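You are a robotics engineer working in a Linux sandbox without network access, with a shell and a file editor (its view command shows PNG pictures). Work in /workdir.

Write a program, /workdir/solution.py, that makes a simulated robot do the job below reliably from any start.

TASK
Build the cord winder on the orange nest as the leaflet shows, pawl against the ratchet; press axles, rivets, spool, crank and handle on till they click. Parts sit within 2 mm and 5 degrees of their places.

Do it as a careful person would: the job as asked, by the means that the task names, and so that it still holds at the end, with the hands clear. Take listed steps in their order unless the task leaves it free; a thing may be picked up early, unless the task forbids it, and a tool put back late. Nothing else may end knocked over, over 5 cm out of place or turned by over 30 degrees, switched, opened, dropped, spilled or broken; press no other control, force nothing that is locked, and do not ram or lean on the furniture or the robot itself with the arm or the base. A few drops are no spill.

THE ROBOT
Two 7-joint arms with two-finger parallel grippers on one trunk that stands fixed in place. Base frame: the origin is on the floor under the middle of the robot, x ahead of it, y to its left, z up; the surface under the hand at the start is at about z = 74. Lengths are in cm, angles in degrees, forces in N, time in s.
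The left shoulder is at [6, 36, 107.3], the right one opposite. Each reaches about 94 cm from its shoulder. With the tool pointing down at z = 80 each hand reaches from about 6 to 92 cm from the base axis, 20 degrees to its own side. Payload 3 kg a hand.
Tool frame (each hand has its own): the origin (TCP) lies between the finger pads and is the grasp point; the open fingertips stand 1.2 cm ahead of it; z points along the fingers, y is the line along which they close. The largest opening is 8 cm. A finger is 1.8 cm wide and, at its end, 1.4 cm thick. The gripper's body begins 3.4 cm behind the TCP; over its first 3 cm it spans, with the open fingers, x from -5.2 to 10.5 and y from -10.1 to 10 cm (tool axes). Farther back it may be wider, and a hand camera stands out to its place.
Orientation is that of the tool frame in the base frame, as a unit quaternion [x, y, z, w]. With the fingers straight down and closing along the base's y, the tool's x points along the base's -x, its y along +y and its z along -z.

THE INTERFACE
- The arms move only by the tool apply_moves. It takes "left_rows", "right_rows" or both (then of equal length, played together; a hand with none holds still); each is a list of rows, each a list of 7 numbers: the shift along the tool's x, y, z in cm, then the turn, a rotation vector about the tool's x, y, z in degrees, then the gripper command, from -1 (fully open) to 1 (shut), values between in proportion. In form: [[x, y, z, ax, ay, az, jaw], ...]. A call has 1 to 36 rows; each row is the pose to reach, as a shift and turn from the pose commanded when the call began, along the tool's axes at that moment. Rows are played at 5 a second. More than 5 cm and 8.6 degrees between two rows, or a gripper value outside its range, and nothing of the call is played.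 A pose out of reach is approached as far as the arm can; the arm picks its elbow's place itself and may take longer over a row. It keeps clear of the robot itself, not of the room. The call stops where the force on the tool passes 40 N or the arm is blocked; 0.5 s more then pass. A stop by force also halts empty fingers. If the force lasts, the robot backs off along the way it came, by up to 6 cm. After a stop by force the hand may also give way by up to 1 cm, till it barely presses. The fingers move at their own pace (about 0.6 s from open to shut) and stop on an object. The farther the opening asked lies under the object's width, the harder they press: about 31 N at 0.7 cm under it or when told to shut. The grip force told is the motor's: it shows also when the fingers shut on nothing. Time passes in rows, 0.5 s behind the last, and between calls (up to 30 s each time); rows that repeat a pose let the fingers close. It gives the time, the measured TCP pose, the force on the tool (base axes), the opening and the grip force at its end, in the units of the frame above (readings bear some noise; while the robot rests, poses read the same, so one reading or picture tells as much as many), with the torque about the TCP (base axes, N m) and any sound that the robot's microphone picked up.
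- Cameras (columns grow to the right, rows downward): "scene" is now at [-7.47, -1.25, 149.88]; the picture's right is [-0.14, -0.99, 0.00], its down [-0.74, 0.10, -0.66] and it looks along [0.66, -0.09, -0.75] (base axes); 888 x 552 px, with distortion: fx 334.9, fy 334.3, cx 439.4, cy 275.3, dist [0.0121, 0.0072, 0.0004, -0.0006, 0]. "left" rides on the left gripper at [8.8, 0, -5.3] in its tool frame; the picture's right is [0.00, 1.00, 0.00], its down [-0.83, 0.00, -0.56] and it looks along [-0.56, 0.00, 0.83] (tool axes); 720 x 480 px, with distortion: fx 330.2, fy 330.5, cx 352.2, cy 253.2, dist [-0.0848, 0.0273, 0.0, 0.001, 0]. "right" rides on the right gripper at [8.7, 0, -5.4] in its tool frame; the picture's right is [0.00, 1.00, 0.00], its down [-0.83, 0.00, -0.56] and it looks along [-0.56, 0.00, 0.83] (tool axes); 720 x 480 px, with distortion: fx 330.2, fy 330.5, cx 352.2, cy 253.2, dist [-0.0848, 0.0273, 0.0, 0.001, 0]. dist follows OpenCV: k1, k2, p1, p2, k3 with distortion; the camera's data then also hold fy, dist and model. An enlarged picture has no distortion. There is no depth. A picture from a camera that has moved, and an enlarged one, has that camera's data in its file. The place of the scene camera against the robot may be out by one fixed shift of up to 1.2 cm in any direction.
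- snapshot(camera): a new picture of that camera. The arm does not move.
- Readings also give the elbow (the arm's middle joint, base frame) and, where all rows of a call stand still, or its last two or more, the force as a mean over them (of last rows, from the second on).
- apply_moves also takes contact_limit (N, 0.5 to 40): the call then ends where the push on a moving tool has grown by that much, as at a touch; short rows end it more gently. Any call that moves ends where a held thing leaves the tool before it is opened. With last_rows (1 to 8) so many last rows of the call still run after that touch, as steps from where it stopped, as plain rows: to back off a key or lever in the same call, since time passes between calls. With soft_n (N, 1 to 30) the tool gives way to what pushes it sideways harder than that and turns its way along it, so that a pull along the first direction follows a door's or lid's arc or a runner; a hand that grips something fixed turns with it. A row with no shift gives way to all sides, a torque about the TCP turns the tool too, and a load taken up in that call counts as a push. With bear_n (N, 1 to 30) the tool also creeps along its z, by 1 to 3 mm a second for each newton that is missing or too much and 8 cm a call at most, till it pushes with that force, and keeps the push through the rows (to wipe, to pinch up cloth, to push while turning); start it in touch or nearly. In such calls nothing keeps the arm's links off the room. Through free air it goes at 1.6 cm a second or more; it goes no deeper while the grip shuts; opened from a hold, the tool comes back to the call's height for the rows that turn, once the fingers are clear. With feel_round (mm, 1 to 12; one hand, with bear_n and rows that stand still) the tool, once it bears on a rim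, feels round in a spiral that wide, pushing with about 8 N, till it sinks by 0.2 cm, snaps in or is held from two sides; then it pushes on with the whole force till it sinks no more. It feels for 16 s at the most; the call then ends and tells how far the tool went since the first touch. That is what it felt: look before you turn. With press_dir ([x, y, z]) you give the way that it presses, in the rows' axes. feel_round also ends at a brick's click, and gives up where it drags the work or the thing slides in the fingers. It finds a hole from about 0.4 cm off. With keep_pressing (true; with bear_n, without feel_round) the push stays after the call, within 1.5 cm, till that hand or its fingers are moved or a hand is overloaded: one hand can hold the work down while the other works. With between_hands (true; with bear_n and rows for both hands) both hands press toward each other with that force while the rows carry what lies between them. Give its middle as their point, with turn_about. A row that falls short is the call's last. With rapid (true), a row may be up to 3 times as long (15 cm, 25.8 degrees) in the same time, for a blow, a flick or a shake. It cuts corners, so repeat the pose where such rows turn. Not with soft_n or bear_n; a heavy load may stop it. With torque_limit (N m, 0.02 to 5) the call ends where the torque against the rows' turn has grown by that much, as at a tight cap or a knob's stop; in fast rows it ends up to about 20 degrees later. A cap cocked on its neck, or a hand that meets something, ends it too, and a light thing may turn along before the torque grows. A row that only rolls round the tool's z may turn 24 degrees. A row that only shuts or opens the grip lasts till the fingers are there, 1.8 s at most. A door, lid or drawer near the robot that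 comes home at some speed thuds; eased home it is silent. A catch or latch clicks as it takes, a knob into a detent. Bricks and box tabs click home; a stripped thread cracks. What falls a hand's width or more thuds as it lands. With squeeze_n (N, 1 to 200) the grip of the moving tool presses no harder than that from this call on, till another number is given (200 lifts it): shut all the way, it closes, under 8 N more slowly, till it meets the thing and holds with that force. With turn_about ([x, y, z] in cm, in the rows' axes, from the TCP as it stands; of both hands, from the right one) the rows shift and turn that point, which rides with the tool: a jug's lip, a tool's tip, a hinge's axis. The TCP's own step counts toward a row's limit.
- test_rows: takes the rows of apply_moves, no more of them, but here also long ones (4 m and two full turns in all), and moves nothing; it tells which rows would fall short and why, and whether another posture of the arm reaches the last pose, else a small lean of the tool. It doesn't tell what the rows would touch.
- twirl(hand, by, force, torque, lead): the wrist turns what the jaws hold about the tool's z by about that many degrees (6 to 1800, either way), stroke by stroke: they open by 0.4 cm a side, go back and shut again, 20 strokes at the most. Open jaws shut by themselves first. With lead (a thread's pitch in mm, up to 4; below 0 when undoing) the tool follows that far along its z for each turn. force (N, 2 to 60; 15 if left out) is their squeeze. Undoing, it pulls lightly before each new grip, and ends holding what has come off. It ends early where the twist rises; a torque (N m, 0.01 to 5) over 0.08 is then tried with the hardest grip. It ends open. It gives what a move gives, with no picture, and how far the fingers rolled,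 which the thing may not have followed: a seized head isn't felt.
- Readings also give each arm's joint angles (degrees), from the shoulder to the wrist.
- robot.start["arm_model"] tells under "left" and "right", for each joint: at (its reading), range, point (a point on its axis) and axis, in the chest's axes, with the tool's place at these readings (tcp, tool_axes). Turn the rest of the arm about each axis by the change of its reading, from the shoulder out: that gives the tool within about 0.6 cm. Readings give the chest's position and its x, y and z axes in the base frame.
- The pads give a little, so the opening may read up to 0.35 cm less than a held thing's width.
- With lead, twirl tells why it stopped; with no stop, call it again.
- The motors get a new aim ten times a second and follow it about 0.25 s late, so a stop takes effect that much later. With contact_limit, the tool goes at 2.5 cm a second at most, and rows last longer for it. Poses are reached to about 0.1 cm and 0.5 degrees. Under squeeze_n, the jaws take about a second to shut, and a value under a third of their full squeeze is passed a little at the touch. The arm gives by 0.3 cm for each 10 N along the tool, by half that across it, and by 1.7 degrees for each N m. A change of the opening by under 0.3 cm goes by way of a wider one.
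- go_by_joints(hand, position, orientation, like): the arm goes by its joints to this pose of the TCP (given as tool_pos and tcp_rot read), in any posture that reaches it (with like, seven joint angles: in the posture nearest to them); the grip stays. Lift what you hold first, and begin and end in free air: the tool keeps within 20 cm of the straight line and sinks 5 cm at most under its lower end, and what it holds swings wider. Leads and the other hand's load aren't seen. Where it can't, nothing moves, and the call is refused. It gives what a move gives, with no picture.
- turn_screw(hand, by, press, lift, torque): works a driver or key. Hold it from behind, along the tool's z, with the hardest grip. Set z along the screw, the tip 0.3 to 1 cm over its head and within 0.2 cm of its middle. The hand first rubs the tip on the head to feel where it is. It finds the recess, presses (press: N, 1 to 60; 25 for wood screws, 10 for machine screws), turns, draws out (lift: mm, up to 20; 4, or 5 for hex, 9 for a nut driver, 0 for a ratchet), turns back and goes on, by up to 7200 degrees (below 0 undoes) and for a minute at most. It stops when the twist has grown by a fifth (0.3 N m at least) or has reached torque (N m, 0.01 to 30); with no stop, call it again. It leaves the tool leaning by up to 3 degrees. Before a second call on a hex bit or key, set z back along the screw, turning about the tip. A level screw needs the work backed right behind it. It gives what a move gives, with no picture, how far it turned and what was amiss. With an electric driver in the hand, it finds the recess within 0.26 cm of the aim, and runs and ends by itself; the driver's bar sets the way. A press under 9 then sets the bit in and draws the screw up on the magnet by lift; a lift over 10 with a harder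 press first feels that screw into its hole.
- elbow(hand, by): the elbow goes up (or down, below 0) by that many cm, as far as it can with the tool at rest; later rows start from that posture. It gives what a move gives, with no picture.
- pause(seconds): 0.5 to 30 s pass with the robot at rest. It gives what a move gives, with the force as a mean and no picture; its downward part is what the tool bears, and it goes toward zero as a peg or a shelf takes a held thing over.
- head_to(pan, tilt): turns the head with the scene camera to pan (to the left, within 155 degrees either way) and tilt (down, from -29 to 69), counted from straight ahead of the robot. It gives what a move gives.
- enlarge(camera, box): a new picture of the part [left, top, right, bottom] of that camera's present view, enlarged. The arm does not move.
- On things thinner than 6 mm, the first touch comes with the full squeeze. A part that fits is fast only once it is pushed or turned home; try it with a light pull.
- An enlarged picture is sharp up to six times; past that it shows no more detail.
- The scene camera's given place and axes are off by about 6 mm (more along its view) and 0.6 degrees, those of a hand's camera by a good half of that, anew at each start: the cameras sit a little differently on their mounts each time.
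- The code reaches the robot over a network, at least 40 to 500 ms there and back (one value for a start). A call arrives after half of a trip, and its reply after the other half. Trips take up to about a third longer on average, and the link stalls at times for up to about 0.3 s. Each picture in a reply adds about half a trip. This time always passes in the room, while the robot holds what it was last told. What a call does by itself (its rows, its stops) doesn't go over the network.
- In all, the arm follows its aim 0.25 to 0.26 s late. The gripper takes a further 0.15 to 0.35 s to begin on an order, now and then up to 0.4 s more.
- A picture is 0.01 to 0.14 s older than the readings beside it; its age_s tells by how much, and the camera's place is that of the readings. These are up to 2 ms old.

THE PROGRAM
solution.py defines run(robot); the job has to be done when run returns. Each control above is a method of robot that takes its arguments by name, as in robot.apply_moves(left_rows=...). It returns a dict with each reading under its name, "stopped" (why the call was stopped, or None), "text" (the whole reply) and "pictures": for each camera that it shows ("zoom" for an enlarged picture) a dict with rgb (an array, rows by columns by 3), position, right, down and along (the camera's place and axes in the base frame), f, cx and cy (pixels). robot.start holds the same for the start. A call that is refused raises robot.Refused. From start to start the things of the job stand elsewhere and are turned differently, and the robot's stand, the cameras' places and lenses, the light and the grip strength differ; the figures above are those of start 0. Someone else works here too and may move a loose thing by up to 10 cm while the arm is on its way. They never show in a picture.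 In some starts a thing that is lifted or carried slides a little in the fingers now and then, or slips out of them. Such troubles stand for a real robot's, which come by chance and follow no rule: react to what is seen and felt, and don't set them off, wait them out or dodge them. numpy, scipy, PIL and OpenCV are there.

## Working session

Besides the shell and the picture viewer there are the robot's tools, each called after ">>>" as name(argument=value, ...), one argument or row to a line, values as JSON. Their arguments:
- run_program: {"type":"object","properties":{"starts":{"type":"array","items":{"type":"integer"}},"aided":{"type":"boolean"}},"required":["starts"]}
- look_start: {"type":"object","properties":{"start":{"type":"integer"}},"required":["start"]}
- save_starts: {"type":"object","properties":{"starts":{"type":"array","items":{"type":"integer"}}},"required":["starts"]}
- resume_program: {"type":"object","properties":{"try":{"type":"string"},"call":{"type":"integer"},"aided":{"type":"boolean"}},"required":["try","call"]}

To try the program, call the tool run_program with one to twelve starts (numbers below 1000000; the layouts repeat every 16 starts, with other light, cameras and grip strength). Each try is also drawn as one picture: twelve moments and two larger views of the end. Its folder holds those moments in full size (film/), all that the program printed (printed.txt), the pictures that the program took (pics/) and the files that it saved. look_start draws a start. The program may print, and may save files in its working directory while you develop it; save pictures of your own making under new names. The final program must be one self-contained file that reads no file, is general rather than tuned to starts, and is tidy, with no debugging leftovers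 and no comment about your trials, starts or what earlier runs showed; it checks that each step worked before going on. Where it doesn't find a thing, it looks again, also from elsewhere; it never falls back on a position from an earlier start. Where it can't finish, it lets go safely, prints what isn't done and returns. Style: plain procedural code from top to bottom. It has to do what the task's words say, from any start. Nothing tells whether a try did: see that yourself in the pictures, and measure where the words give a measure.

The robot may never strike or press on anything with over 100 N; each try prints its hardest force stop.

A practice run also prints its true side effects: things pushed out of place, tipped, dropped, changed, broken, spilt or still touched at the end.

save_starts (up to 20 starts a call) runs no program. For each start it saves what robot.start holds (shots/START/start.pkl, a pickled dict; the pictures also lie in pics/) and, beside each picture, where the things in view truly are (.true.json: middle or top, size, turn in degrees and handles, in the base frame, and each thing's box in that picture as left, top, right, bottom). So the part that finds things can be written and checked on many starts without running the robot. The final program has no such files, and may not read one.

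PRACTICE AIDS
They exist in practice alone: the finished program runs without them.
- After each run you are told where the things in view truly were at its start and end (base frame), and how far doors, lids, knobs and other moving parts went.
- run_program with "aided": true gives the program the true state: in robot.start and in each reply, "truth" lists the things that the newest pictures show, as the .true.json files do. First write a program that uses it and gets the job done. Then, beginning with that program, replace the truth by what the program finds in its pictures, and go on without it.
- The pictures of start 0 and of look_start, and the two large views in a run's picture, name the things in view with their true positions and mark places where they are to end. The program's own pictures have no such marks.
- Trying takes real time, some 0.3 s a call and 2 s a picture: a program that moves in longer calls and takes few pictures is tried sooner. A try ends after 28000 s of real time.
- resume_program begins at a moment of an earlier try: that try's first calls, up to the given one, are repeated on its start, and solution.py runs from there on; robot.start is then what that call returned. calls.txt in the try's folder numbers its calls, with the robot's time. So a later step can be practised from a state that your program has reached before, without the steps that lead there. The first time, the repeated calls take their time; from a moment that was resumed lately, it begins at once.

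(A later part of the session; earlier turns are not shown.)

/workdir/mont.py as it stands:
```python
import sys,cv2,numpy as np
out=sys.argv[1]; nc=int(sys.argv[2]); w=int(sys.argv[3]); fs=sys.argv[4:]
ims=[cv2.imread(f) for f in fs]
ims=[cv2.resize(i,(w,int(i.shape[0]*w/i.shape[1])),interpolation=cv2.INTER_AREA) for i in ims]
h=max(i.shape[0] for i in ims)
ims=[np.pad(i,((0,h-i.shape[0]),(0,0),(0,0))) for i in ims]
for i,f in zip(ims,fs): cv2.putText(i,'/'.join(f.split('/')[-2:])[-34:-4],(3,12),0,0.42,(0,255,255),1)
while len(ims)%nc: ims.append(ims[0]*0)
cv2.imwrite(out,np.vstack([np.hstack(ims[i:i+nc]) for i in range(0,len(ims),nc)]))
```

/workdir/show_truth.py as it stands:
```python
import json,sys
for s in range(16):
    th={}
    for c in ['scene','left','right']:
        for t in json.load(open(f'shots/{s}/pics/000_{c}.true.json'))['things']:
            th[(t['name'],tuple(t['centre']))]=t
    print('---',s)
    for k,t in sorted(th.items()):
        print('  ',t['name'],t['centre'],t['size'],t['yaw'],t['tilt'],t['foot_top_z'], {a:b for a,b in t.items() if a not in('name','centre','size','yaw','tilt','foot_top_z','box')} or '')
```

```bash
cd /workdir; ls; cat build.py; cat dbg.py; cat dev.py
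```

```text
__pycache__
build.py
cal_test.py
cal_test2.py
cal_test3.py
core.py
dbg.py
dev.py
lib0.py
m.py
m_survey.py
mont.py
pics
runs
shots
show_truth.py
solution.py
src
start0
t.py
import sys,glob,re
# build.py [main.py] -> dev solution.py + core.py ; build.py final -> clean solution.py
src=''.join(open(f).read() for f in sorted(glob.glob('/workdir/src/*.py')))
open('/workdir/core.py','w').write(src+open('/workdir/dbg.py').read())
if len(sys.argv)>1 and sys.argv[1]=='final':
    open('/workdir/solution.py','w').write(''.join(l for l in src.splitlines(True) if '#DBG' not in l))
elif len(sys.argv)>1 and sys.argv[1]=='core':
    pass
else:
    open('/workdir/solution.py','w').write(src+open('/workdir/dbg.py').read()+('\n\n'+open(sys.argv[1]).read() if len(sys.argv)>1 else ''))


# ---------------------------------------------------------------- debug (dev build only)
import pickle as _pickle, time as _time, os as _os
_T0 = _time.time()
_KEPT = []
_LOG = []


def log(*a):
    if not _LOG:
        _LOG.append(open("log.txt", "w") if W.get("robot") is not None else __import__("sys").stdout)
    with np.printoptions(suppress=True, linewidth=250):
        print("[%4.0f %5.0f v%d]" % (_time.time() - _T0, W.get("reply", {}).get("clock", 0), len(_KEPT)), *a, file=_LOG[0], flush=True)


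def extra(reply):
    known = ("left", "right", "chest", "head", "clock", "stopped", "text", "truth", "pictures")
    return {k: v for k, v in reply.items() if not k.startswith(known)} or ""


def keep(view):
    _KEPT.append({k: v for k, v in view.items() if k != "rgb"})
    _pickle.dump((_KEPT, W["camera"]), open("views.pkl", "wb"))


def dump(name):
    _pickle.dump({k: v for k, v in W.items() if k != "robot"}, open(name + ".pkl", "wb"))
import pickle,glob,os,json
import core
from core import *
np.set_printoptions(suppress=True,linewidth=170,precision=3)
def rundir(n): return glob.glob(f'/workdir/runs/{int(n):03d}_*')[0]
def load(n,name='W'):
    d=rundir(n)
    V,cam=pickle.load(open(d+'/views.pkl','rb'))
    W.clear()
    if os.path.exists(f'{d}/{name}.pkl'): W.update(pickle.load(open(f'{d}/{name}.pkl','rb')))
    W['camera']=cam
    fs=sorted(glob.glob(d+'/pics/*zoom.png'),key=lambda f:int(os.path.basename(f).split('_')[0]))[-len(V):]
    for v,f in zip(V,fs):
        v['file']=f; correct(v)
    return Lazy(V)
class Lazy(list):
    def __getitem__(s,i):
        r=list.__getitem__(s,i)
        for v in (r if isinstance(r,list) else [r]):
            if 'rgb' not in v: v['rgb']=cv2.imread(v['file'])[...,::-1].copy()
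        return r
def truth(s):
    th={}
    for c in ['scene','left','right']:
        for t in json.load(open(f'/workdir/shots/{s%16}/pics/000_{c}.true.json'))['things']: th[(t['name'],tuple(t['centre']))]=t
    return list(th.values())
def show(ims,nc=3,w=480,name='a'):
    ims=[cv2.resize(np.ascontiguousarray(i),(w,int(i.shape[0]*w/i.shape[1])),interpolation=cv2.INTER_AREA if i.shape[1]>w else cv2.INTER_CUBIC) for i in ims]
    ims=[np.dstack([i]*3) if i.ndim==2 else i for i in ims]
    h=max(i.shape[0] for i in ims); ims=[np.pad(i,((0,h-i.shape[0]),(0,0),(0,0))) for i in ims]
    while len(ims)%nc: ims.append(ims[0]*0)
    cv2.imwrite(f'/workdir/pics/{name}.png',np.vstack([np.hstack(ims[i:i+nc]) for i in range(0,len(ims),nc)])[...,::-1])
```

```bash
cd /workdir; cat src/10_base.py; cat src/20_calib.py; cat m_survey.py
```

```text
"""Builds the cord winder on the orange nest in the order of the leaflet."""
import cv2
import numpy as np
from scipy.optimize import least_squares
from scipy.spatial.transform import Rotation

SIDE = {"left": 1, "right": -1}
OTHER = {"left": "right", "right": "left"}
PLATE = 1.2
TIP = 1.2
SCREWS = np.array([[x, y, 0.07] for x in (-9.2, 9.2) for y in (-4.0, 4.0)])

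W = {}


class Trouble(Exception):
    """A step that did not work."""


# ---------------------------------------------------------------- frames

def unit(v):
    return np.asarray(v, float) / np.linalg.norm(v)


def turn(vector):
    """The 4 x 4 frame of a rotation vector in degrees."""
    T = np.eye(4)
    T[:3, :3] = cv2.Rodrigues(np.radians(np.asarray(vector, float)))[0]
    return T


def shift(*vector):
    T = np.eye(4)
    T[:3, 3] = np.ravel(vector)
    return T


def spin(degrees):
    return turn([0, 0, degrees])


def inverse(T):
    out = np.eye(4)
    out[:3, :3] = T[:3, :3].T
    out[:3, 3] = -T[:3, :3].T @ T[:3, 3]
    return out


def apply(T, points):
    return np.asarray(points, float) @ T[:3, :3].T + T[:3, 3]


def rotation_of(T):
    return Rotation.from_matrix(T[:3, :3]).as_rotvec(degrees=True)


def angle_between(a, b):
    return np.degrees(np.arccos(np.clip(unit(a) @ unit(b), -1, 1)))


def swing(a, b):
    """The shortest turn that takes direction a to direction b."""
    axis = np.cross(a, b)
    if np.linalg.norm(axis) < 1e-9:
        axis = np.cross(a, [0.6, 0.8, 0.01])
    return turn(unit(axis) * angle_between(a, b))


def heading(T):
    return np.degrees(np.arctan2(T[1, 0], T[0, 0]))


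def wrap(angle, period=360.0):
    return (angle + period / 2) % period - period / 2


def blend(A, B, share):
    """The frame that lies that share of the way from A to B."""
    T = A @ turn(rotation_of(inverse(A) @ B) * share)
    T[:3, 3] = A[:3, 3] + (B[:3, 3] - A[:3, 3]) * share
    return T


UP = np.array([0.0, 0.0, 1.0])
DOWN = turn([0, 180, 0])
LENS = shift(8.67, 0, -5.3) @ turn([0, -34.2, 0]) @ spin(90)


# ---------------------------------------------------------------- moving

def tool_frame(position, yaw=0.0, pitch=0.0):
    """The tool pointing down, pitched away from its camera's side and then turned."""
    return shift(position) @ spin(yaw) @ turn([0, -pitch, 0]) @ DOWN


def tool(hand):
    """The measured pose of a tool."""
    T = shift(W["reply"][hand + "_tool_pos"])
    T[:3, :3] = Rotation.from_quat(W["reply"][hand + "_tcp_rot"]).as_matrix()
    return T


def arm_frames(hand, joints):
    """The tool's pose at some joint angles, and how each joint moves it."""
    model = W["arm"][hand]
    T, lines = shift(W["chest"]), []
    for angle, at, point, axis in zip(joints, model["at"], model["point"], model["axis"]):
        lines.append((apply(T, point), T[:3, :3] @ axis))
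        step = turn(unit(axis) * (angle - at))
        step[:3, 3] = point - step[:3, :3] @ point
        T = T @ step
    end = shift(model["tcp"])
    end[:3, :3] = np.transpose(model["tool_axes"])
    T = T @ end
    points, axes = np.array(lines).transpose(1, 0, 2)
    return T, np.c_[np.radians(np.cross(axes, T[:3, 3] - points)), axes * 0.3].T


def posture(hand, T, margin=8.0):
    """Joint angles with the elbow up that reach a tool pose, or None."""
    away = T[:3, 3] - 20.7 * T[:3, 2] - W["shoulder"][hand]
    azimuth = np.degrees(np.arctan2(away[1], away[0]))
    roll = -45 + wrap(SIDE[hand] * (heading(swing(T[:3, 2], -UP) @ T @ DOWN) - azimuth) + 45)
    liked = np.array([-SIDE[hand] * azimuth, 20, 0, 105, 0, 55, roll])
    weights = 1 / np.array([1, 0.1, 2, 0.1, 0.6, 0.1, 0.1])
    joints = liked.copy()
    for count in range(40):
        here, slopes = arm_frames(hand, joints)
        miss = np.r_[T[:3, 3] - here[:3, 3], rotation_of(T @ inverse(here)) * 0.3]
        if count > 5 and np.linalg.norm(miss) < 0.02:
            low, high = np.transpose(W["arm"][hand]["range"])
            joints[6] = -45 + wrap(joints[6] + 45)
            return joints if (joints > low + margin).all() and (joints < high - margin).all() else None
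        pull = (liked - joints) * 0.5 * (count < 8)
        solve = (slopes * weights).T @ np.linalg.inv((slopes * weights) @ slopes.T + 1e-4 * np.eye(6))
        step = pull + solve @ (miss - slopes @ pull)
        joints += step * min(1, 25 / np.abs(step).max())
    return None


def reach_left(hand, T):
    """How much reach an arm has left at a tool pose, in cm."""
    flange = T[:3, 3] - 20.7 * T[:3, 2] - W["shoulder"][hand]
    across = flange - T[:3, 2] * (flange @ T[:3, 2])
    return 71.9 - np.linalg.norm(flange - 8.8 * unit(across))


def reachable(hand, T, spare=0.6):
    return reach_left(hand, T) > spare and posture(hand, T) is not None


def play(hand, poses, jaws=None, **options):
    """Plays tool poses as rows and keeps track of the commanded pose."""
    if jaws is None:
        jaws = [W["opening"][hand]] * len(poses)
    for first in range(0, len(poses), 36):
        rows = []
        for T, opening in zip(poses[first:first + 36], jaws[first:first + 36]):
            step = inverse(W["aim"][hand]) @ T
            rows.append([float(v) for v in (*step[:3, 3], *rotation_of(step), np.clip(1 - opening / 4, -1, 1))])
        reply = W["reply"] = W["robot"].apply_moves(**{hand + "_rows": rows}, **options)
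        W["aim"][hand], W["opening"][hand] = T, opening
        miss = inverse(T) @ tool(hand)
        log("play", hand, len(rows), options, np.round(tool(hand)[:3, 3], 2), "miss", np.round(tool(hand)[:3, 3] - T[:3, 3], 2), "F", reply[hand + "_force"], "w", reply[hand + "_grip_width"], reply["stopped"] or "", extra(reply))  #DBG
        astray = np.linalg.norm(miss[:3, 3]) > 0.9 or np.linalg.norm(rotation_of(miss)) > 1.2
        if reply["stopped"] or astray or "bear_n" in options or "soft_n" in options:
            W["aim"][hand] = tool(hand)
        if reply["stopped"]:
            break
    return reply


def line(A, B, step):
    """Poses from A to B in a straight line."""
    count = np.ceil(max(np.linalg.norm(B[:3, 3] - A[:3, 3]) / step, np.linalg.norm(rotation_of(inverse(A) @ B)) / 8, 1))
    return [blend(A, B, share) for share in np.arange(1, count + 1) / count]


def move(hand, *stations, step=4.5, rest=0, **options):
    """Moves a tool through the given poses in straight lines."""
    poses = [W["aim"][hand]]
    for T in stations:
        poses += line(poses[-1], T, step)
    return play(hand, poses[1:] + [poses[-1]] * rest, **options)


def travel(hand, T, depth=0):
    """Takes a tool through free air by the joints, which also puts the elbow back on top."""
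    start, end = np.array(W["reply"][hand + "_joint angles"]), posture(hand, T, 3)
    if end is None:
        raise Trouble("a pose is out of reach")
    here, middle = tool(hand), arm_frames(hand, (start + end) / 2)[0]
    between = (here[:3, 3] + T[:3, 3]) / 2
    if depth < 2 and (middle[2, 3] < min(here[2, 3], T[2, 3]) - 1 or np.linalg.norm(middle[:3, 3] - between) > 6):
        middle[:3, 3] = between
        if posture(hand, middle, 3) is not None:
            travel(hand, middle, depth + 1)
            return travel(hand, T, depth + 1)
    try:
        W["reply"] = W["robot"].go_by_joints(hand=hand, position=T[:3, 3].tolist(), like=end.tolist(),
                                             orientation=Rotation.from_matrix(T[:3, :3]).as_quat().tolist())
    except W["robot"].Refused as refusal:
        raise Trouble(f"a way was refused: {refusal}")
    log("travel", hand, np.round(tool(hand)[:3, 3], 2), "miss", np.round(tool(hand)[:3, 3] - T[:3, 3], 2), "like", np.round(end), W["reply"][hand + "_joint angles"], W["reply"]["stopped"] or "", extra(W["reply"]))  #DBG
    W["aim"][hand] = tool(hand) if W["reply"]["stopped"] else T
    if W["reply"]["stopped"]:
        raise Trouble("the arm was stopped on its way")


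def wait(seconds=0.5):
    W["reply"] = W["robot"].pause(seconds=seconds)


def park(hand):
    """Takes a hand out of the way, to its own side."""
    home = tool_frame([44, 38 * SIDE[hand], W["table"] + 30])
    if np.linalg.norm(W["aim"][hand][:3, 3] - home[:3, 3]) > 2:
        travel(hand, home)


# ---------------------------------------------------------------- cameras

def project(view, points):
    local = apply(inverse(view["T"]), points)
    return local[..., :2] / np.maximum(local[..., 2:], 0.1) * view["f"] + view["centre"]


def rays(view, pixels):
    flat = (np.asarray(pixels, float) - view["centre"]) / view["f"]
    return np.concatenate([flat, np.ones_like(flat[..., :1])], -1) @ view["T"][:3, :3].T


def on_plane(view, pixels, z):
    ray = rays(view, pixels)
    return view["T"][:3, 3] + ray * (z - view["T"][2, 3]) / ray[..., 2:]


def sample(image, pixels, border=cv2.BORDER_REPLICATE):
    """The image at the given pixels, for an array of pixels of any shape."""
    pixels = np.asarray(pixels, np.float32)
    flat = pixels.reshape(-1, 2)
    padded = np.zeros((len(flat) // 1024 + 1) * 1024 * 2, np.float32)
    padded[:flat.size] = flat.ravel()
    out = cv2.remap(image, padded.reshape(-1, 1024, 2), None, cv2.INTER_LINEAR, borderMode=border)
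    return out.reshape(-1, *image.shape[2:])[:len(flat)].reshape(*pixels.shape[:-1], *image.shape[2:])


def in_picture(view, pixels, margin=0):
    height, width = view["rgb"].shape[:2]
    return ((pixels >= margin) & (pixels <= np.array([width - 1, height - 1]) - margin)).all(-1)


def correct(view):
    """Puts the calibration of its camera into a picture's pose."""
    camera = W["camera"][view["camera"]]
    given = shift(camera["shift"]) @ view["given"]
    view["tool"] = given @ inverse(camera["lens"])
    view["T"] = given @ camera["error"]
    return view


def shoot(camera, point=None, radius=None):
    """An undistorted picture of the whole view, or of the surroundings of a point."""
    picture = W["robot"].start["pictures"][camera]
    height, width = picture["rgb"].shape[:2]
    box = [0, 0, width, height]
    if point is not None:
        lens = tool(camera) @ W["camera"][camera]["lens"] @ W["camera"][camera]["error"]
        local = apply(inverse(lens), point)
        flat = local[:2] / local[2]
        middle = flat * (1 + picture["dist"][0] * (flat @ flat)) * picture["f"] + [picture["cx"], picture["cy"]]
        half = np.clip(radius * picture["f"] * np.linalg.norm(local) / local[2] ** 2, height / 12, height / 2)
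        half = half * np.array([width / height, 1])
        middle = np.clip(middle, half, [width, height] - half)
        box = [int(round(v)) for v in (*(middle - half), *(middle + half))]
    zoom = W["robot"].enlarge(camera=camera, box=box)["pictures"]["zoom"]
    given = shift(zoom["position"])
    given[:3, :3] = Rotation.from_matrix(np.c_[zoom["right"], zoom["down"], zoom["along"]]).as_matrix()
    view = {"camera": camera, "given": given, "rgb": zoom["rgb"], "f": zoom["f"],
            "centre": np.array([zoom["cx"], zoom["cy"]])}
    if camera in SIDE:
        view["tcp"] = tool(camera)[:3, 3]
        view["opening"] = W["reply"][camera + "_grip_width"]
    keep(view)  #DBG
    return correct(view)


def viewpoint(point, distance, yaw, pitch=0.0, off_axis=0.0):
    """The tool pose whose camera sees a point from that distance, so many degrees over the picture's middle."""
    T = tool_frame([0, 0, 0], yaw, pitch)
    seen = distance * np.array([0, -np.sin(np.radians(off_axis)), np.cos(np.radians(off_axis))])
    return shift(point - apply(T @ LENS, seen)) @ T


def look(hand, T, point=None, radius=None):
    """Takes a picture from a tool pose."""
    travel(hand, T)
    wait()
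    return shoot(hand, point, radius)


def top_view(view, frame, half, cell):
    """The picture as it falls on the x-y plane of a frame, rows along y and columns along x."""
    xs, ys = (np.arange(-h, h + cell / 2, cell) for h in half)
    points = np.stack([*np.meshgrid(xs, ys), np.zeros((len(ys), len(xs)))], -1)
    pixels = project(view, apply(frame, points))
    return sample(view["rgb"], pixels), in_picture(view, pixels), points


def begin(robot):
    W.clear()
    W.update(robot=robot, reply=robot.start, table=74.0, parts=[])
    W.update(chest=np.array(robot.start["chest position"]), arm=robot.start["arm_model"])
    W["shoulder"] = {hand: W["chest"] + W["arm"][hand]["point"][0] for hand in SIDE}
    W["aim"] = {hand: tool(hand) for hand in SIDE}
    W["opening"] = {hand: 8.0 for hand in SIDE}
    W["camera"] = {name: {"shift": np.zeros(3), "lens": LENS, "error": np.eye(4)} for name in (*SIDE, "scene")}


# ---------------------------------------------------------------- the nest and the cameras' mounts

def orange(rgb):
    hue, saturation, value = cv2.split(cv2.cvtColor(rgb, cv2.COLOR_RGB2HSV))
    return (hue >= 4) & (hue <= 16) & (saturation > 90) & (value > 70)


def nest_in(view):
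    """The rough frame of the nest in a picture, x along it to the right, or None."""
    frame = shift(62, 0, W["table"] + PLATE)
    rgb, seen, points = top_view(view, frame, (32, 45), 0.2)
    mask = cv2.morphologyEx((orange(rgb) & seen).astype(np.uint8), cv2.MORPH_OPEN, np.ones((5, 5)))
    mask = cv2.morphologyEx(mask, cv2.MORPH_CLOSE, np.ones((7, 7)))
    best = None
    for contour in cv2.findContours(mask, cv2.RETR_EXTERNAL, cv2.CHAIN_APPROX_SIMPLE)[0]:
        middle, size, angle = cv2.minAreaRect(contour)
        if size[0] < size[1]:
            size, angle = size[::-1], angle + 90
        misfit = abs(size[0] * 0.2 - 20) + abs(size[1] * 0.2 - 9.8) + 5 * (1 - cv2.contourArea(contour) * 0.04 / 196)
        if misfit < 5 and (best is None or misfit < best[0]):
            best = misfit, frame @ shift(points[0, 0] + [middle[0] * 0.2, middle[1] * 0.2, 0]) \
                @ spin(wrap(angle + 90, 180) - 90)


def find_nest():
    for hand in SIDE:
        park(hand)
    nest = nest_in(shoot("scene"))
    for hand, y in (("right", -10), ("left", 10), ("right", -30), ("left", 30)):
        if nest is None:
            nest = nest_in(look(hand, tool_frame([52, y, W["table"] + 32])))
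            park(hand)
    if nest is None:
        raise Trouble("the orange nest is not to be seen")
    return nest


def screw_in(view, point, reach):
    """The pixel of the middle of the nest's screw near a point, or None."""
    cell = 0.025
    rgb, seen, points = top_view(view, shift(point), (reach + 0.5, reach + 0.5), cell)
    radius = np.hypot(*np.meshgrid(np.arange(-20, 21) * cell, np.arange(-20, 21) * cell))
    washer = np.clip((0.3 - radius) / 0.04 + 0.5, 0, 1) - 0.8 * np.clip((0.11 - radius) / 0.04 + 0.5, 0, 1)
    match = cv2.matchTemplate(rgb[..., 2].astype(np.float32), washer.astype(np.float32), cv2.TM_CCOEFF_NORMED)
    _, score, _, (x, y) = cv2.minMaxLoc(match[1:-1, 1:-1])
    near = match[y:y + 3, x:x + 3]
    if score < 0.75 or near.max() > score or not seen[y:y + 42, x:x + 42].all():
        return None
    fine = [(a - c) / (2 * (a - 2 * b + c)) * cell for a, b, c in (near[1], near[:, 1])]
    return project(view, point + points[y + 21, x + 21] + [*fine, 0])


def calibrate(nest):
    """Looks at the nest's screws from many sides, and so finds the nest and the cameras' true mounts."""
    views = []
    for hand in SIDE:
        own = []
        for yaw, pitch in ((0, 20), (-50, 8), (0, -12), (50, 0), (100, 12), (160, 25)):
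            for lean in (pitch, pitch + 8, pitch - 8, pitch + 16, pitch - 16):
                T = viewpoint(nest[:3, 3], 29, -yaw * SIDE[hand], lean, 6)
                if reachable(hand, T, 2):
                    own.append(look(hand, T, nest[:3, 3], 12))
                    break
        park(hand)
        terms = np.vstack([np.c_[np.eye(3), view["given"][:3, :3]] for view in own] + [np.eye(3, 6) * 0.05])
        gaps = np.r_[np.ravel([view["tcp"] - view["given"][:3, 3] for view in own]), np.zeros(3)]
        found = np.linalg.lstsq(terms, gaps, rcond=None)[0]
        lens = LENS.copy()
        lens[:3, 3] = -LENS[:3, :3] @ found[3:]
        W["camera"][hand].update(shift=found[:3], lens=lens)
        views += own
    return fit_mounts(nest, views)


def fit_mounts(nest, views):
    def take(values):
        for hand, own in zip(SIDE, values[:12].reshape(2, 6)):
            W["camera"][hand]["error"] = shift(own[:3]) @ turn(own[3:])
        return shift(values[12:15]) @ nest @ spin(values[15])

    def misses(values):
        screws = apply(take(values), SCREWS)
        gaps = [(project(correct(view), screws[k]) - pixel) * 30 / view["f"] for view, k, pixel in sightings]
        return np.r_[np.ravel(gaps) / 0.012, values[:12] / 0.5, values[14] / 0.5]

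    values = np.zeros(16)
    for reach, slack in ((2.0, 20), (0.4, 2)):
        screws = apply(take(values), SCREWS)
        sightings = [(view, k, screw_in(correct(view), screws[k], reach)) for view in views for k in range(4)]
        sightings = [sighting for sighting in sightings if sighting[2] is not None]
        if any(sum(view["camera"] == hand for view, _, _ in sightings) < 8 for hand in SIDE):
            raise Trouble("the nest's screws are not to be seen")
        for scale in (slack, 2):
            values = least_squares(misses, values, loss="soft_l1", f_scale=scale).x
        log("calib", len(sightings), "rms mm", np.round(np.sqrt(np.mean(misses(values)[:-13] ** 2)) * 0.12, 3), np.round(values, 3))  #DBG
    return take(values)
def run(robot):
    begin(robot)
    nest = find_nest()
    nest = W["nest"] = calibrate(nest)
    log("nest", nest[:3,3], heading(nest))
    W["n0"] = len(_KEPT)
    for hand in SIDE:
        s = SIDE[hand]
        for dx, dy, yaw, pitch in ((-20, 32, 0, 0), (-20, 10, 0, 0), (0, 10, 0, 0), (0, 32, 0, 0), (12, 32, 180, -12), (12, 10, 180, -12), (-6, 10, 180, -12), (-6, 32, 180, -12)):
            p = nest[:3, 3] + [dx, dy * s, 22]
            T = tool_frame(p, -yaw * s, pitch)
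            while not reachable(hand, T, 2) and T[0, 3] > 40:
                T[0, 3] -= 1
            look(hand, T)
        park(hand)
    dump("W")
```

```bash
cd /workdir; ls runs; ls runs/011_start4 runs/011_start4/pics; cat runs/011_start4/log.txt | cut -c1-220; python3 show_truth.py | head -80
```

```text
002_start14
003_start14
004_start14
005_start11
006_start11
007_start11
008_start14
009_start14
010_start14
011_start0
011_start1
011_start2
011_start3
011_start4
011_start5
011_start6
011_start7
runs/011_start4:
calls.txt
film
film.png
log.txt
pics
printed.txt
solution.py
views.pkl

runs/011_start4/pics:
000_left.json
000_left.png
000_right.json
000_right.png
000_scene.json
000_scene.png
003_zoom.json
003_zoom.png
008_zoom.json
008_zoom.png
012_zoom.json
012_zoom.png
016_zoom.json
016_zoom.png
019_zoom.json
019_zoom.png
023_zoom.json
023_zoom.png
029_zoom.json
029_zoom.png
033_zoom.json
033_zoom.png
037_zoom.json
037_zoom.png
040_zoom.json
040_zoom.png
044_zoom.json
044_zoom.png
048_zoom.json
048_zoom.png
[   1     2 v0] travel left [ 43.95  38.03 103.99] miss [-0.05  0.03 -0.01] like [ -3. -28.   0. 151.  -0.  56.  -3.] [-2.8, -27.5, -0.3, 151.3, -0.2, 56.3, -2.8]  
[   1     3 v0] travel right [ 43.98 -38.03 104.01] miss [-0.02 -0.03  0.01] like [ -3. -28.  -0. 151.  -0.  56.  -3.] [-2.6, -27.5, -0.4, 151.2, -0.2, 56.3, -2.9]  
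[   4     6 v1] travel left [49.43 14.78 98.24] miss [-0.04 -0.04 -0.01] like [ 28.  -6.  -0. 142. -14.  40.  40.] [27.5, -6.1, 0.4, 141.6, -14.0, 39.6, 39.9]  
[   5     8 v1] travel left [54.94 -8.38 92.54] miss [-0.   -0.08  0.03] like [ 48.  24.  -4. 113. -24.  31.  63.] [47.0, 24.1, -3.6, 112.3, -23.9, 31.6, 62.9]  
[   7    12 v2] travel left [ 61.57 -14.25  94.53] miss [-0.01  0.03 -0.03] like [45. 45. -2. 71. -8. 66. 97.] [45.6, 44.6, -2.6, 70.6, -6.8, 65.7, 96.6]  
[   9    17 v3] travel left [62.95 -8.32 95.78] miss [-0.04 -0.02  0.02] like [37. 39.  0. 77.  2. 67. 36.] [36.3, 39.5, 1.4, 76.6, 1.8, 67.2, 36.7]  
[  12    21 v4] travel left [63.37 -4.48 95.45] miss [ 0.01 -0.04 -0.01] like [ 35.  33.   0.  88.   0.  59. -15.] [33.9, 33.6, 1.5, 87.7, -0.9, 58.9, -14.4]  
[  14    25 v5] travel left [68.17  0.71 93.92] miss [-0.02  0.01 -0.05] like [ 25.  35.   2.  89.  13.  53. -80.] [22.9, 35.3, 5.5, 88.7, 10.5, 52.9, -79.0]  
[  16    29 v6] travel left [56.05 19.42 99.01] miss [-0.04  0.08  0.05] like [ 17.   2.   0. 130.   6.  47. -37.] [18.9, 1.5, -1.6, 130.1, 6.3, 46.7, -37.4]  
[  17    31 v6] travel left [ 43.95  38.04 104.02] miss [-0.05  0.04  0.02] like [ -3. -28.   0. 151.  -0.  56.  -3.] [-1.5, -27.5, -1.5, 151.2, -0.8, 56.3, -2.5]  
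[  18    34 v6] travel right [54.96 -8.25 92.56] miss [0.02 0.05 0.05] like [ 33.  10.  -4. 135. -28.  19.  54.] [32.1, 10.1, -3.1, 134.8, -28.4, 19.9, 54.7]  
[  20    38 v7] travel right [61.54 -2.28 94.59] miss [-0.04  0.04  0.03] like [ 34.  25.  -1. 104. -10.  51.  89.] [36.0, 24.7, -3.4, 104.0, -8.4, 50.6, 88.3]  
[  22    42 v8] travel right [65.92 -8.37 96.05] miss [ 0.03 -0.07 -0.01] like [23. 32.  1. 87.  5. 72. 22.] [22.4, 32.1, 1.4, 87.4, 4.2, 71.6, 21.8]  
[  24    46 v9] travel right [ 63.35 -12.16  95.47] miss [-0.01 -0.    0.01] like [ 23.  20.  -0. 110.  -0.  50. -27.] [22.0, 19.8, 0.6, 109.8, -0.2, 50.5, -27.3]  
[  26    51 v10] travel right [ 68.18 -17.3   93.97] miss [-0.01 -0.    0.  ] like [ 12.  25.   2. 104.  14.  51. -95.] [10.2, 25.5, 4.5, 103.9, 13.1, 50.9, -94.2]  
[  28    55 v11] travel right [ 74.29 -11.03  94.41] miss [ 0.04  0.05 -0.01] like [  18.   44.    1.   70.    5.   73. -143.] [16.8, 44.7, 2.9, 69.3, 3.9, 73.2, -142.6]  
[  31    60 v12] travel right [ 59.14 -24.53  99.26] miss [-0.01 -0.01  0.04] like [ 11.   6.   0. 122.   3.  55. -70.] [11.7, 6.2, -0.2, 122.2, 3.0, 55.1, -70.2]  
[  32    62 v12] travel right [ 44.02 -38.03 103.98] miss [ 0.02 -0.03 -0.02] like [ -3. -28.  -0. 151.  -0.  56.  -3.] [-4.4, -27.5, 1.2, 151.3, 0.9, 56.1, -3.7]  
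--- 0
   black push rivet [45.3, 19.4, 74.9] [1.3, 1.3, 1.9] -146.0 0 [74.0, 75.9] 
   black push rivet [45.6, 27.7, 74.9] [1.3, 1.3, 1.9] 61.0 0 [74.0, 75.9] 
   black push rivet [57.1, -14.4, 74.9] [1.3, 1.3, 1.9] 73.0 180 [74.0, 75.9] 
   black push rivet [68.2, 28.8, 74.9] [1.3, 1.3, 1.9] 39.0 0 [74.0, 75.9] 
   blue drive gear [61.5, -4.6, 77.0] [4.8, 4.8, 3.7] -58.0 0 [75.2, 78.9] 
   brass spacer [49.9, 11.7, 74.4] [1.2, 1.2, 0.8] -148.0 0 [74.0, 74.8] 
   brass spacer [57.9, 4.8, 75.6] [1.2, 1.2, 0.8] -85.0 0 [75.2, 76.0] 
   clear gear cover [75.2, -14.7, 75.3] [16.0, 5.8, 2.7] 114.0 0 [74.0, 76.7] 
   green idler gear [63.2, -24.5, 75.8] [4.2, 4.2, 1.3] 115.0 0 [75.2, 76.5] 
   long black pawl [65.0, 23.7, 75.9] [2.1, 3.0, 1.3] -92.0 0 [75.2, 76.5] 
   steel axle [50.8, -5.2, 75.7] [1.1, 1.1, 3.4] -164.0 0 [74.0, 77.4] 
   steel axle [52.2, 7.3, 75.7] [1.1, 1.1, 3.4] -171.0 0 [74.0, 77.4] 
   steel axle [73.2, 27.4, 75.7] [1.1, 1.1, 3.4] -6.0 0 [74.0, 77.4] 
   steel axle [77.0, 22.5, 75.7] [1.1, 1.1, 3.4] 107.0 0 [74.0, 77.4] 
   white gear case [75.5, 9.6, 75.7] [16.0, 5.8, 3.4] -104.0 0 [74.0, 77.4] 
   yellow ratchet gear [56.6, -36.9, 76.4] [3.6, 3.6, 3.7] -129.0 22 [73.7, 79.1] 
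--- 1
   black push rivet [45.4, 14.2, 74.9] [1.3, 1.3, 1.9] -169.0 0 [74.0, 75.9] 
   black push rivet [62.4, -9.6, 74.9] [1.3, 1.3, 1.9] 75.0 0 [74.0, 75.9] 
   black push rivet [66.7, 7.1, 74.9] [1.3, 1.3, 1.9] 74.0 180 [74.0, 75.9] 
   black push rivet [79.4, 30.3, 74.9] [1.3, 1.3, 1.9] -12.0 0 [74.0, 75.9] 
   blue drive gear [47.7, 5.0, 75.8] [4.8, 4.8, 3.7] -37.0 0 [74.0, 77.7] 
   brass spacer [57.0, 5.0, 75.6] [1.2, 1.2, 0.8] 134.0 0 [75.2, 76.0] 
   brass spacer [67.4, 18.6, 75.6] [1.2, 1.2, 0.8] -145.0 0 [75.2, 76.0] 
   clear gear cover [77.7, -8.2, 75.3] [16.0, 5.8, 2.7] 90.0 0 [74.0, 76.7] 
   green idler gear [60.8, -2.0, 75.8] [4.2, 4.2, 1.3] 148.0 0 [75.2, 76.5] 
   long black pawl [61.0, 23.9, 75.9] [2.1, 3.0, 1.3] -151.0 0 [75.2, 76.5] 
   steel axle [66.4, -10.2, 75.7] [1.1, 1.1, 3.4] -86.0 0 [74.0, 77.4] 
   steel axle [67.3, 10.5, 75.7] [1.1, 1.1, 3.4] 162.0 0 [74.0, 77.4] 
   steel axle [71.2, 36.6, 75.7] [1.1, 1.1, 3.4] 49.0 0 [74.0, 77.4] 
   steel axle [77.5, 24.8, 75.7] [1.1, 1.1, 3.4] 161.0 0 [74.0, 77.4] 
   white gear case [75.0, 9.9, 75.7] [16.0, 5.8, 3.4] -86.0 0 [74.0, 77.4] 
   yellow ratchet gear [63.7, -20.6, 77.0] [3.6, 3.6, 3.7] -158.0 0 [75.2, 78.9] 
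--- 2
   black push rivet [46.4, 3.6, 74.9] [1.3, 1.3, 1.9] 83.0 0 [74.0, 75.9] 
   black push rivet [56.4, 4.7, 74.9] [1.3, 1.3, 1.9] 4.0 0 [74.0, 75.9] 
   black push rivet [60.4, -10.7, 74.9] [1.3, 1.3, 1.9] 154.0 0 [74.0, 75.9] 
   black push rivet [87.4, 32.8, 74.9] [1.3, 1.3, 1.9] -176.0 0 [74.0, 75.9] 
   blue drive gear [77.5, -28.4, 75.8] [4.8, 4.8, 3.7] 3.0 0 [74.0, 77.7] 
   brass spacer [49.6, 5.2, 74.4] [1.2, 1.2, 0.8] 135.0 0 [74.0, 74.8] 
   brass spacer [52.9, -7.6, 74.4] [1.2, 1.2, 0.8] 3.0 0 [74.0, 74.8] 
   clear gear cover [82.8, -11.1, 75.3] [16.0, 5.8, 2.7] -91.0 0 [74.0, 76.7] 
   green idler gear [47.6, -1.5, 74.6] [4.2, 4.2, 1.3] 2.0 0 [74.0, 75.3] 
   long black pawl [69.9, 26.7, 75.9] [2.1, 3.0, 1.3] 27.0 0 [75.2, 76.5] 
   steel axle [50.0, 26.2, 75.7] [1.1, 1.1, 3.4] 10.0 0 [74.0, 77.4] 
   steel axle [56.1, 10.5, 75.7] [1.1, 1.1, 3.4] 115.0 0 [74.0, 77.4] 
   steel axle [57.4, 1.4, 75.7] [1.1, 1.1, 3.4] -7.0 0 [74.0, 77.4] 
   steel axle [79.9, 25.8, 75.7] [1.1, 1.1, 3.4] -81.0 0 [74.0, 77.4] 
   white gear case [81.6, 10.4, 75.7] [16.0, 5.8, 3.4] -80.0 0 [74.0, 77.4] 
   yellow ratchet gear [69.7, -24.9, 77.0] [3.6, 3.6, 3.7] -119.0 0 [75.2, 78.9] 
--- 3
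   black push rivet [49.9, 13.2, 74.9] [1.3, 1.3, 1.9] 115.0 0 [74.0, 75.9] 
   black push rivet [68.5, -2.2, 74.9] [1.3, 1.3, 1.9] -80.0 0 [74.0, 75.9] 
   black push rivet [71.7, 22.5, 74.9] [1.3, 1.3, 1.9] -136.0 0 [74.0, 75.9] 
   black push rivet [77.7, 30.8, 74.9] [1.3, 1.3, 1.9] 31.0 0 [74.0, 75.9] 
   blue drive gear [49.2, -2.8, 75.8] [4.8, 4.8, 3.7] -63.0 0 [74.0, 77.7] 
   brass spacer [47.0, -17.0, 74.4] [1.2, 1.2, 0.8] -168.0 0 [74.0, 74.8] 
   brass spacer [57.0, -8.6, 75.6] [1.2, 1.2, 0.8] -15.0 0 [75.2, 76.0] 
   clear gear cover [73.1, -17.8, 75.3] [16.0, 5.8, 2.7] -81.0 0 [74.0, 76.7] 
   green idler gear [60.8, -1.8, 75.8] [4.2, 4.2, 1.3] 25.0 0 [75.2, 76.5] 
   long black pawl [65.2, 20.0, 75.9] [2.1, 3.0, 1.3] 102.0 0 [75.2, 76.5] 
   steel axle [38.7, 18.3, 75.7] [1.1, 1.1, 3.4] -6.0 0 [74.0, 77.4] 
   steel axle [48.6, 32.9, 75.7] [1.1, 1.1, 3.4] 93.0 0 [74.0, 77.4] 
   steel axle [63.7, 8.2, 75.7] [1.1, 1.1, 3.4] -113.0 0 [74.0, 77.4] 
   steel axle [77.4, 17.4, 75.7] [1.1, 1.1, 3.4] -16.0 0 [74.0, 77.4] 
   white gear case [75.1, 7.1, 75.7] [16.0, 5.8, 3.4] -91.0 0 [74.0, 77.4] 
   yellow ratchet gear [58.1, -15.5, 76.5] [3.6, 3.6, 3.7] -3.0 30 [73.9, 79.0] 
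--- 4
   black push rivet [50.3, 8.6, 74.9] [1.3, 1.3, 1.9] -72.0 0 [74.0, 75.9] 
   black push rivet [51.0, -10.2, 74.9] [1.3, 1.3, 1.9] -171.0 0 [74.0, 75.9] 
   black push rivet [58.9, 9.7, 74.9] [1.3, 1.3, 1.9] -129.0 0 [74.0, 75.9] 
   black push rivet [82.9, 22.1, 74.9] [1.3, 1.3, 1.9] 13.0 180 [74.0, 75.9] 
   blue drive gear [60.3, -35.6, 76.4] [4.8, 4.8, 3.7] -70.0 15 [73.8, 79.0] 
   brass spacer [69.9, 14.5, 75.6] [1.2, 1.2, 0.8] -23.0 0 [75.2, 76.0] 
   brass spacer [74.0, 14.8, 75.6] [1.2, 1.2, 0.8] -134.0 0 [75.2, 76.0] 
   clear gear cover [85.9, -17.6, 75.3] [16.0, 5.8, 2.7] -88.0 0 [74.0, 76.7] 
   green idler gear [57.8, -9.2, 74.6] [4.2, 4.2, 1.3] 165.0 0 [74.0, 75.3] 
   long black pawl [71.5, 25.4, 74.7] [2.1, 3.0, 1.3] 167.0 0 [74.0, 75.3] 
   steel axle [67.0, 25.3, 74.4] [1.1, 1.1, 3.4] -179.0 96 [73.6, 75.3] Traceback (most recent call last):
  File "/workdir/show_truth.py", line 9, in <module>
    print('  ',t['name'],t['centre'],t['size'],t['yaw'],t['tilt'],t['foot_top_z'], {a:b for a,b in t.items() if a not in('name','centre','size','yaw','tilt','foot_top_z','box')} or '')
    ~~~~~^^^^^^^^^^^^^^^^^^^^^^^^^^^^^^^^^^^^^^^^^^^^^^^^^^^^^^^^^^^^^^^^^^^^^^^^^^^^^^^^^^^^^^^^^^^^^^^^^^^^^^^^^^^^^^^^^^^^^^^^^^^^^^^^^^^^^^^^^^^^^^^^^^^^^^^^^^^^^^^^^^^^^^^^^^^^^^^
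BrokenPipeError: [Errno 32] Broken pipe
```

View /workdir/runs/004_start14/top.png

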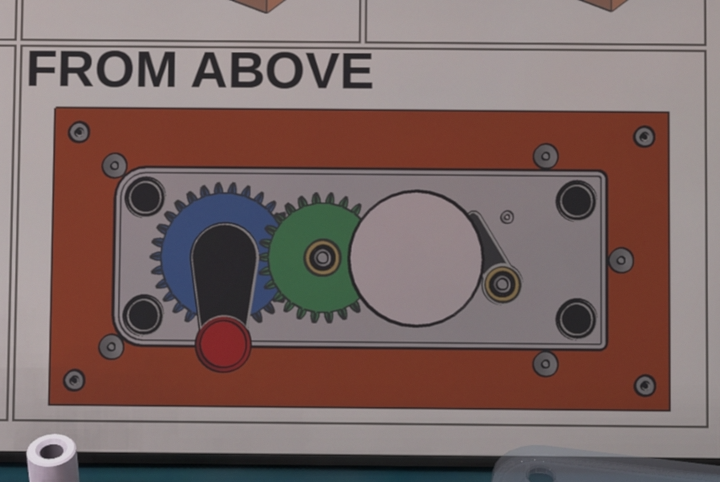

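```bash
cd /workdir; python3 mont.py pics/a.png 3 600 runs/004_start14/{p2,p3,p4,p5,p6,p7}.png; python3 mont.py pics/b.png 3 600 runs/004_start14/{p8,p9,p10,p11,fin}.png; python3 mont.py pics/c.png 4 440 runs/011_start4/pics/0*zoom.png
```

```text
(no output)
```

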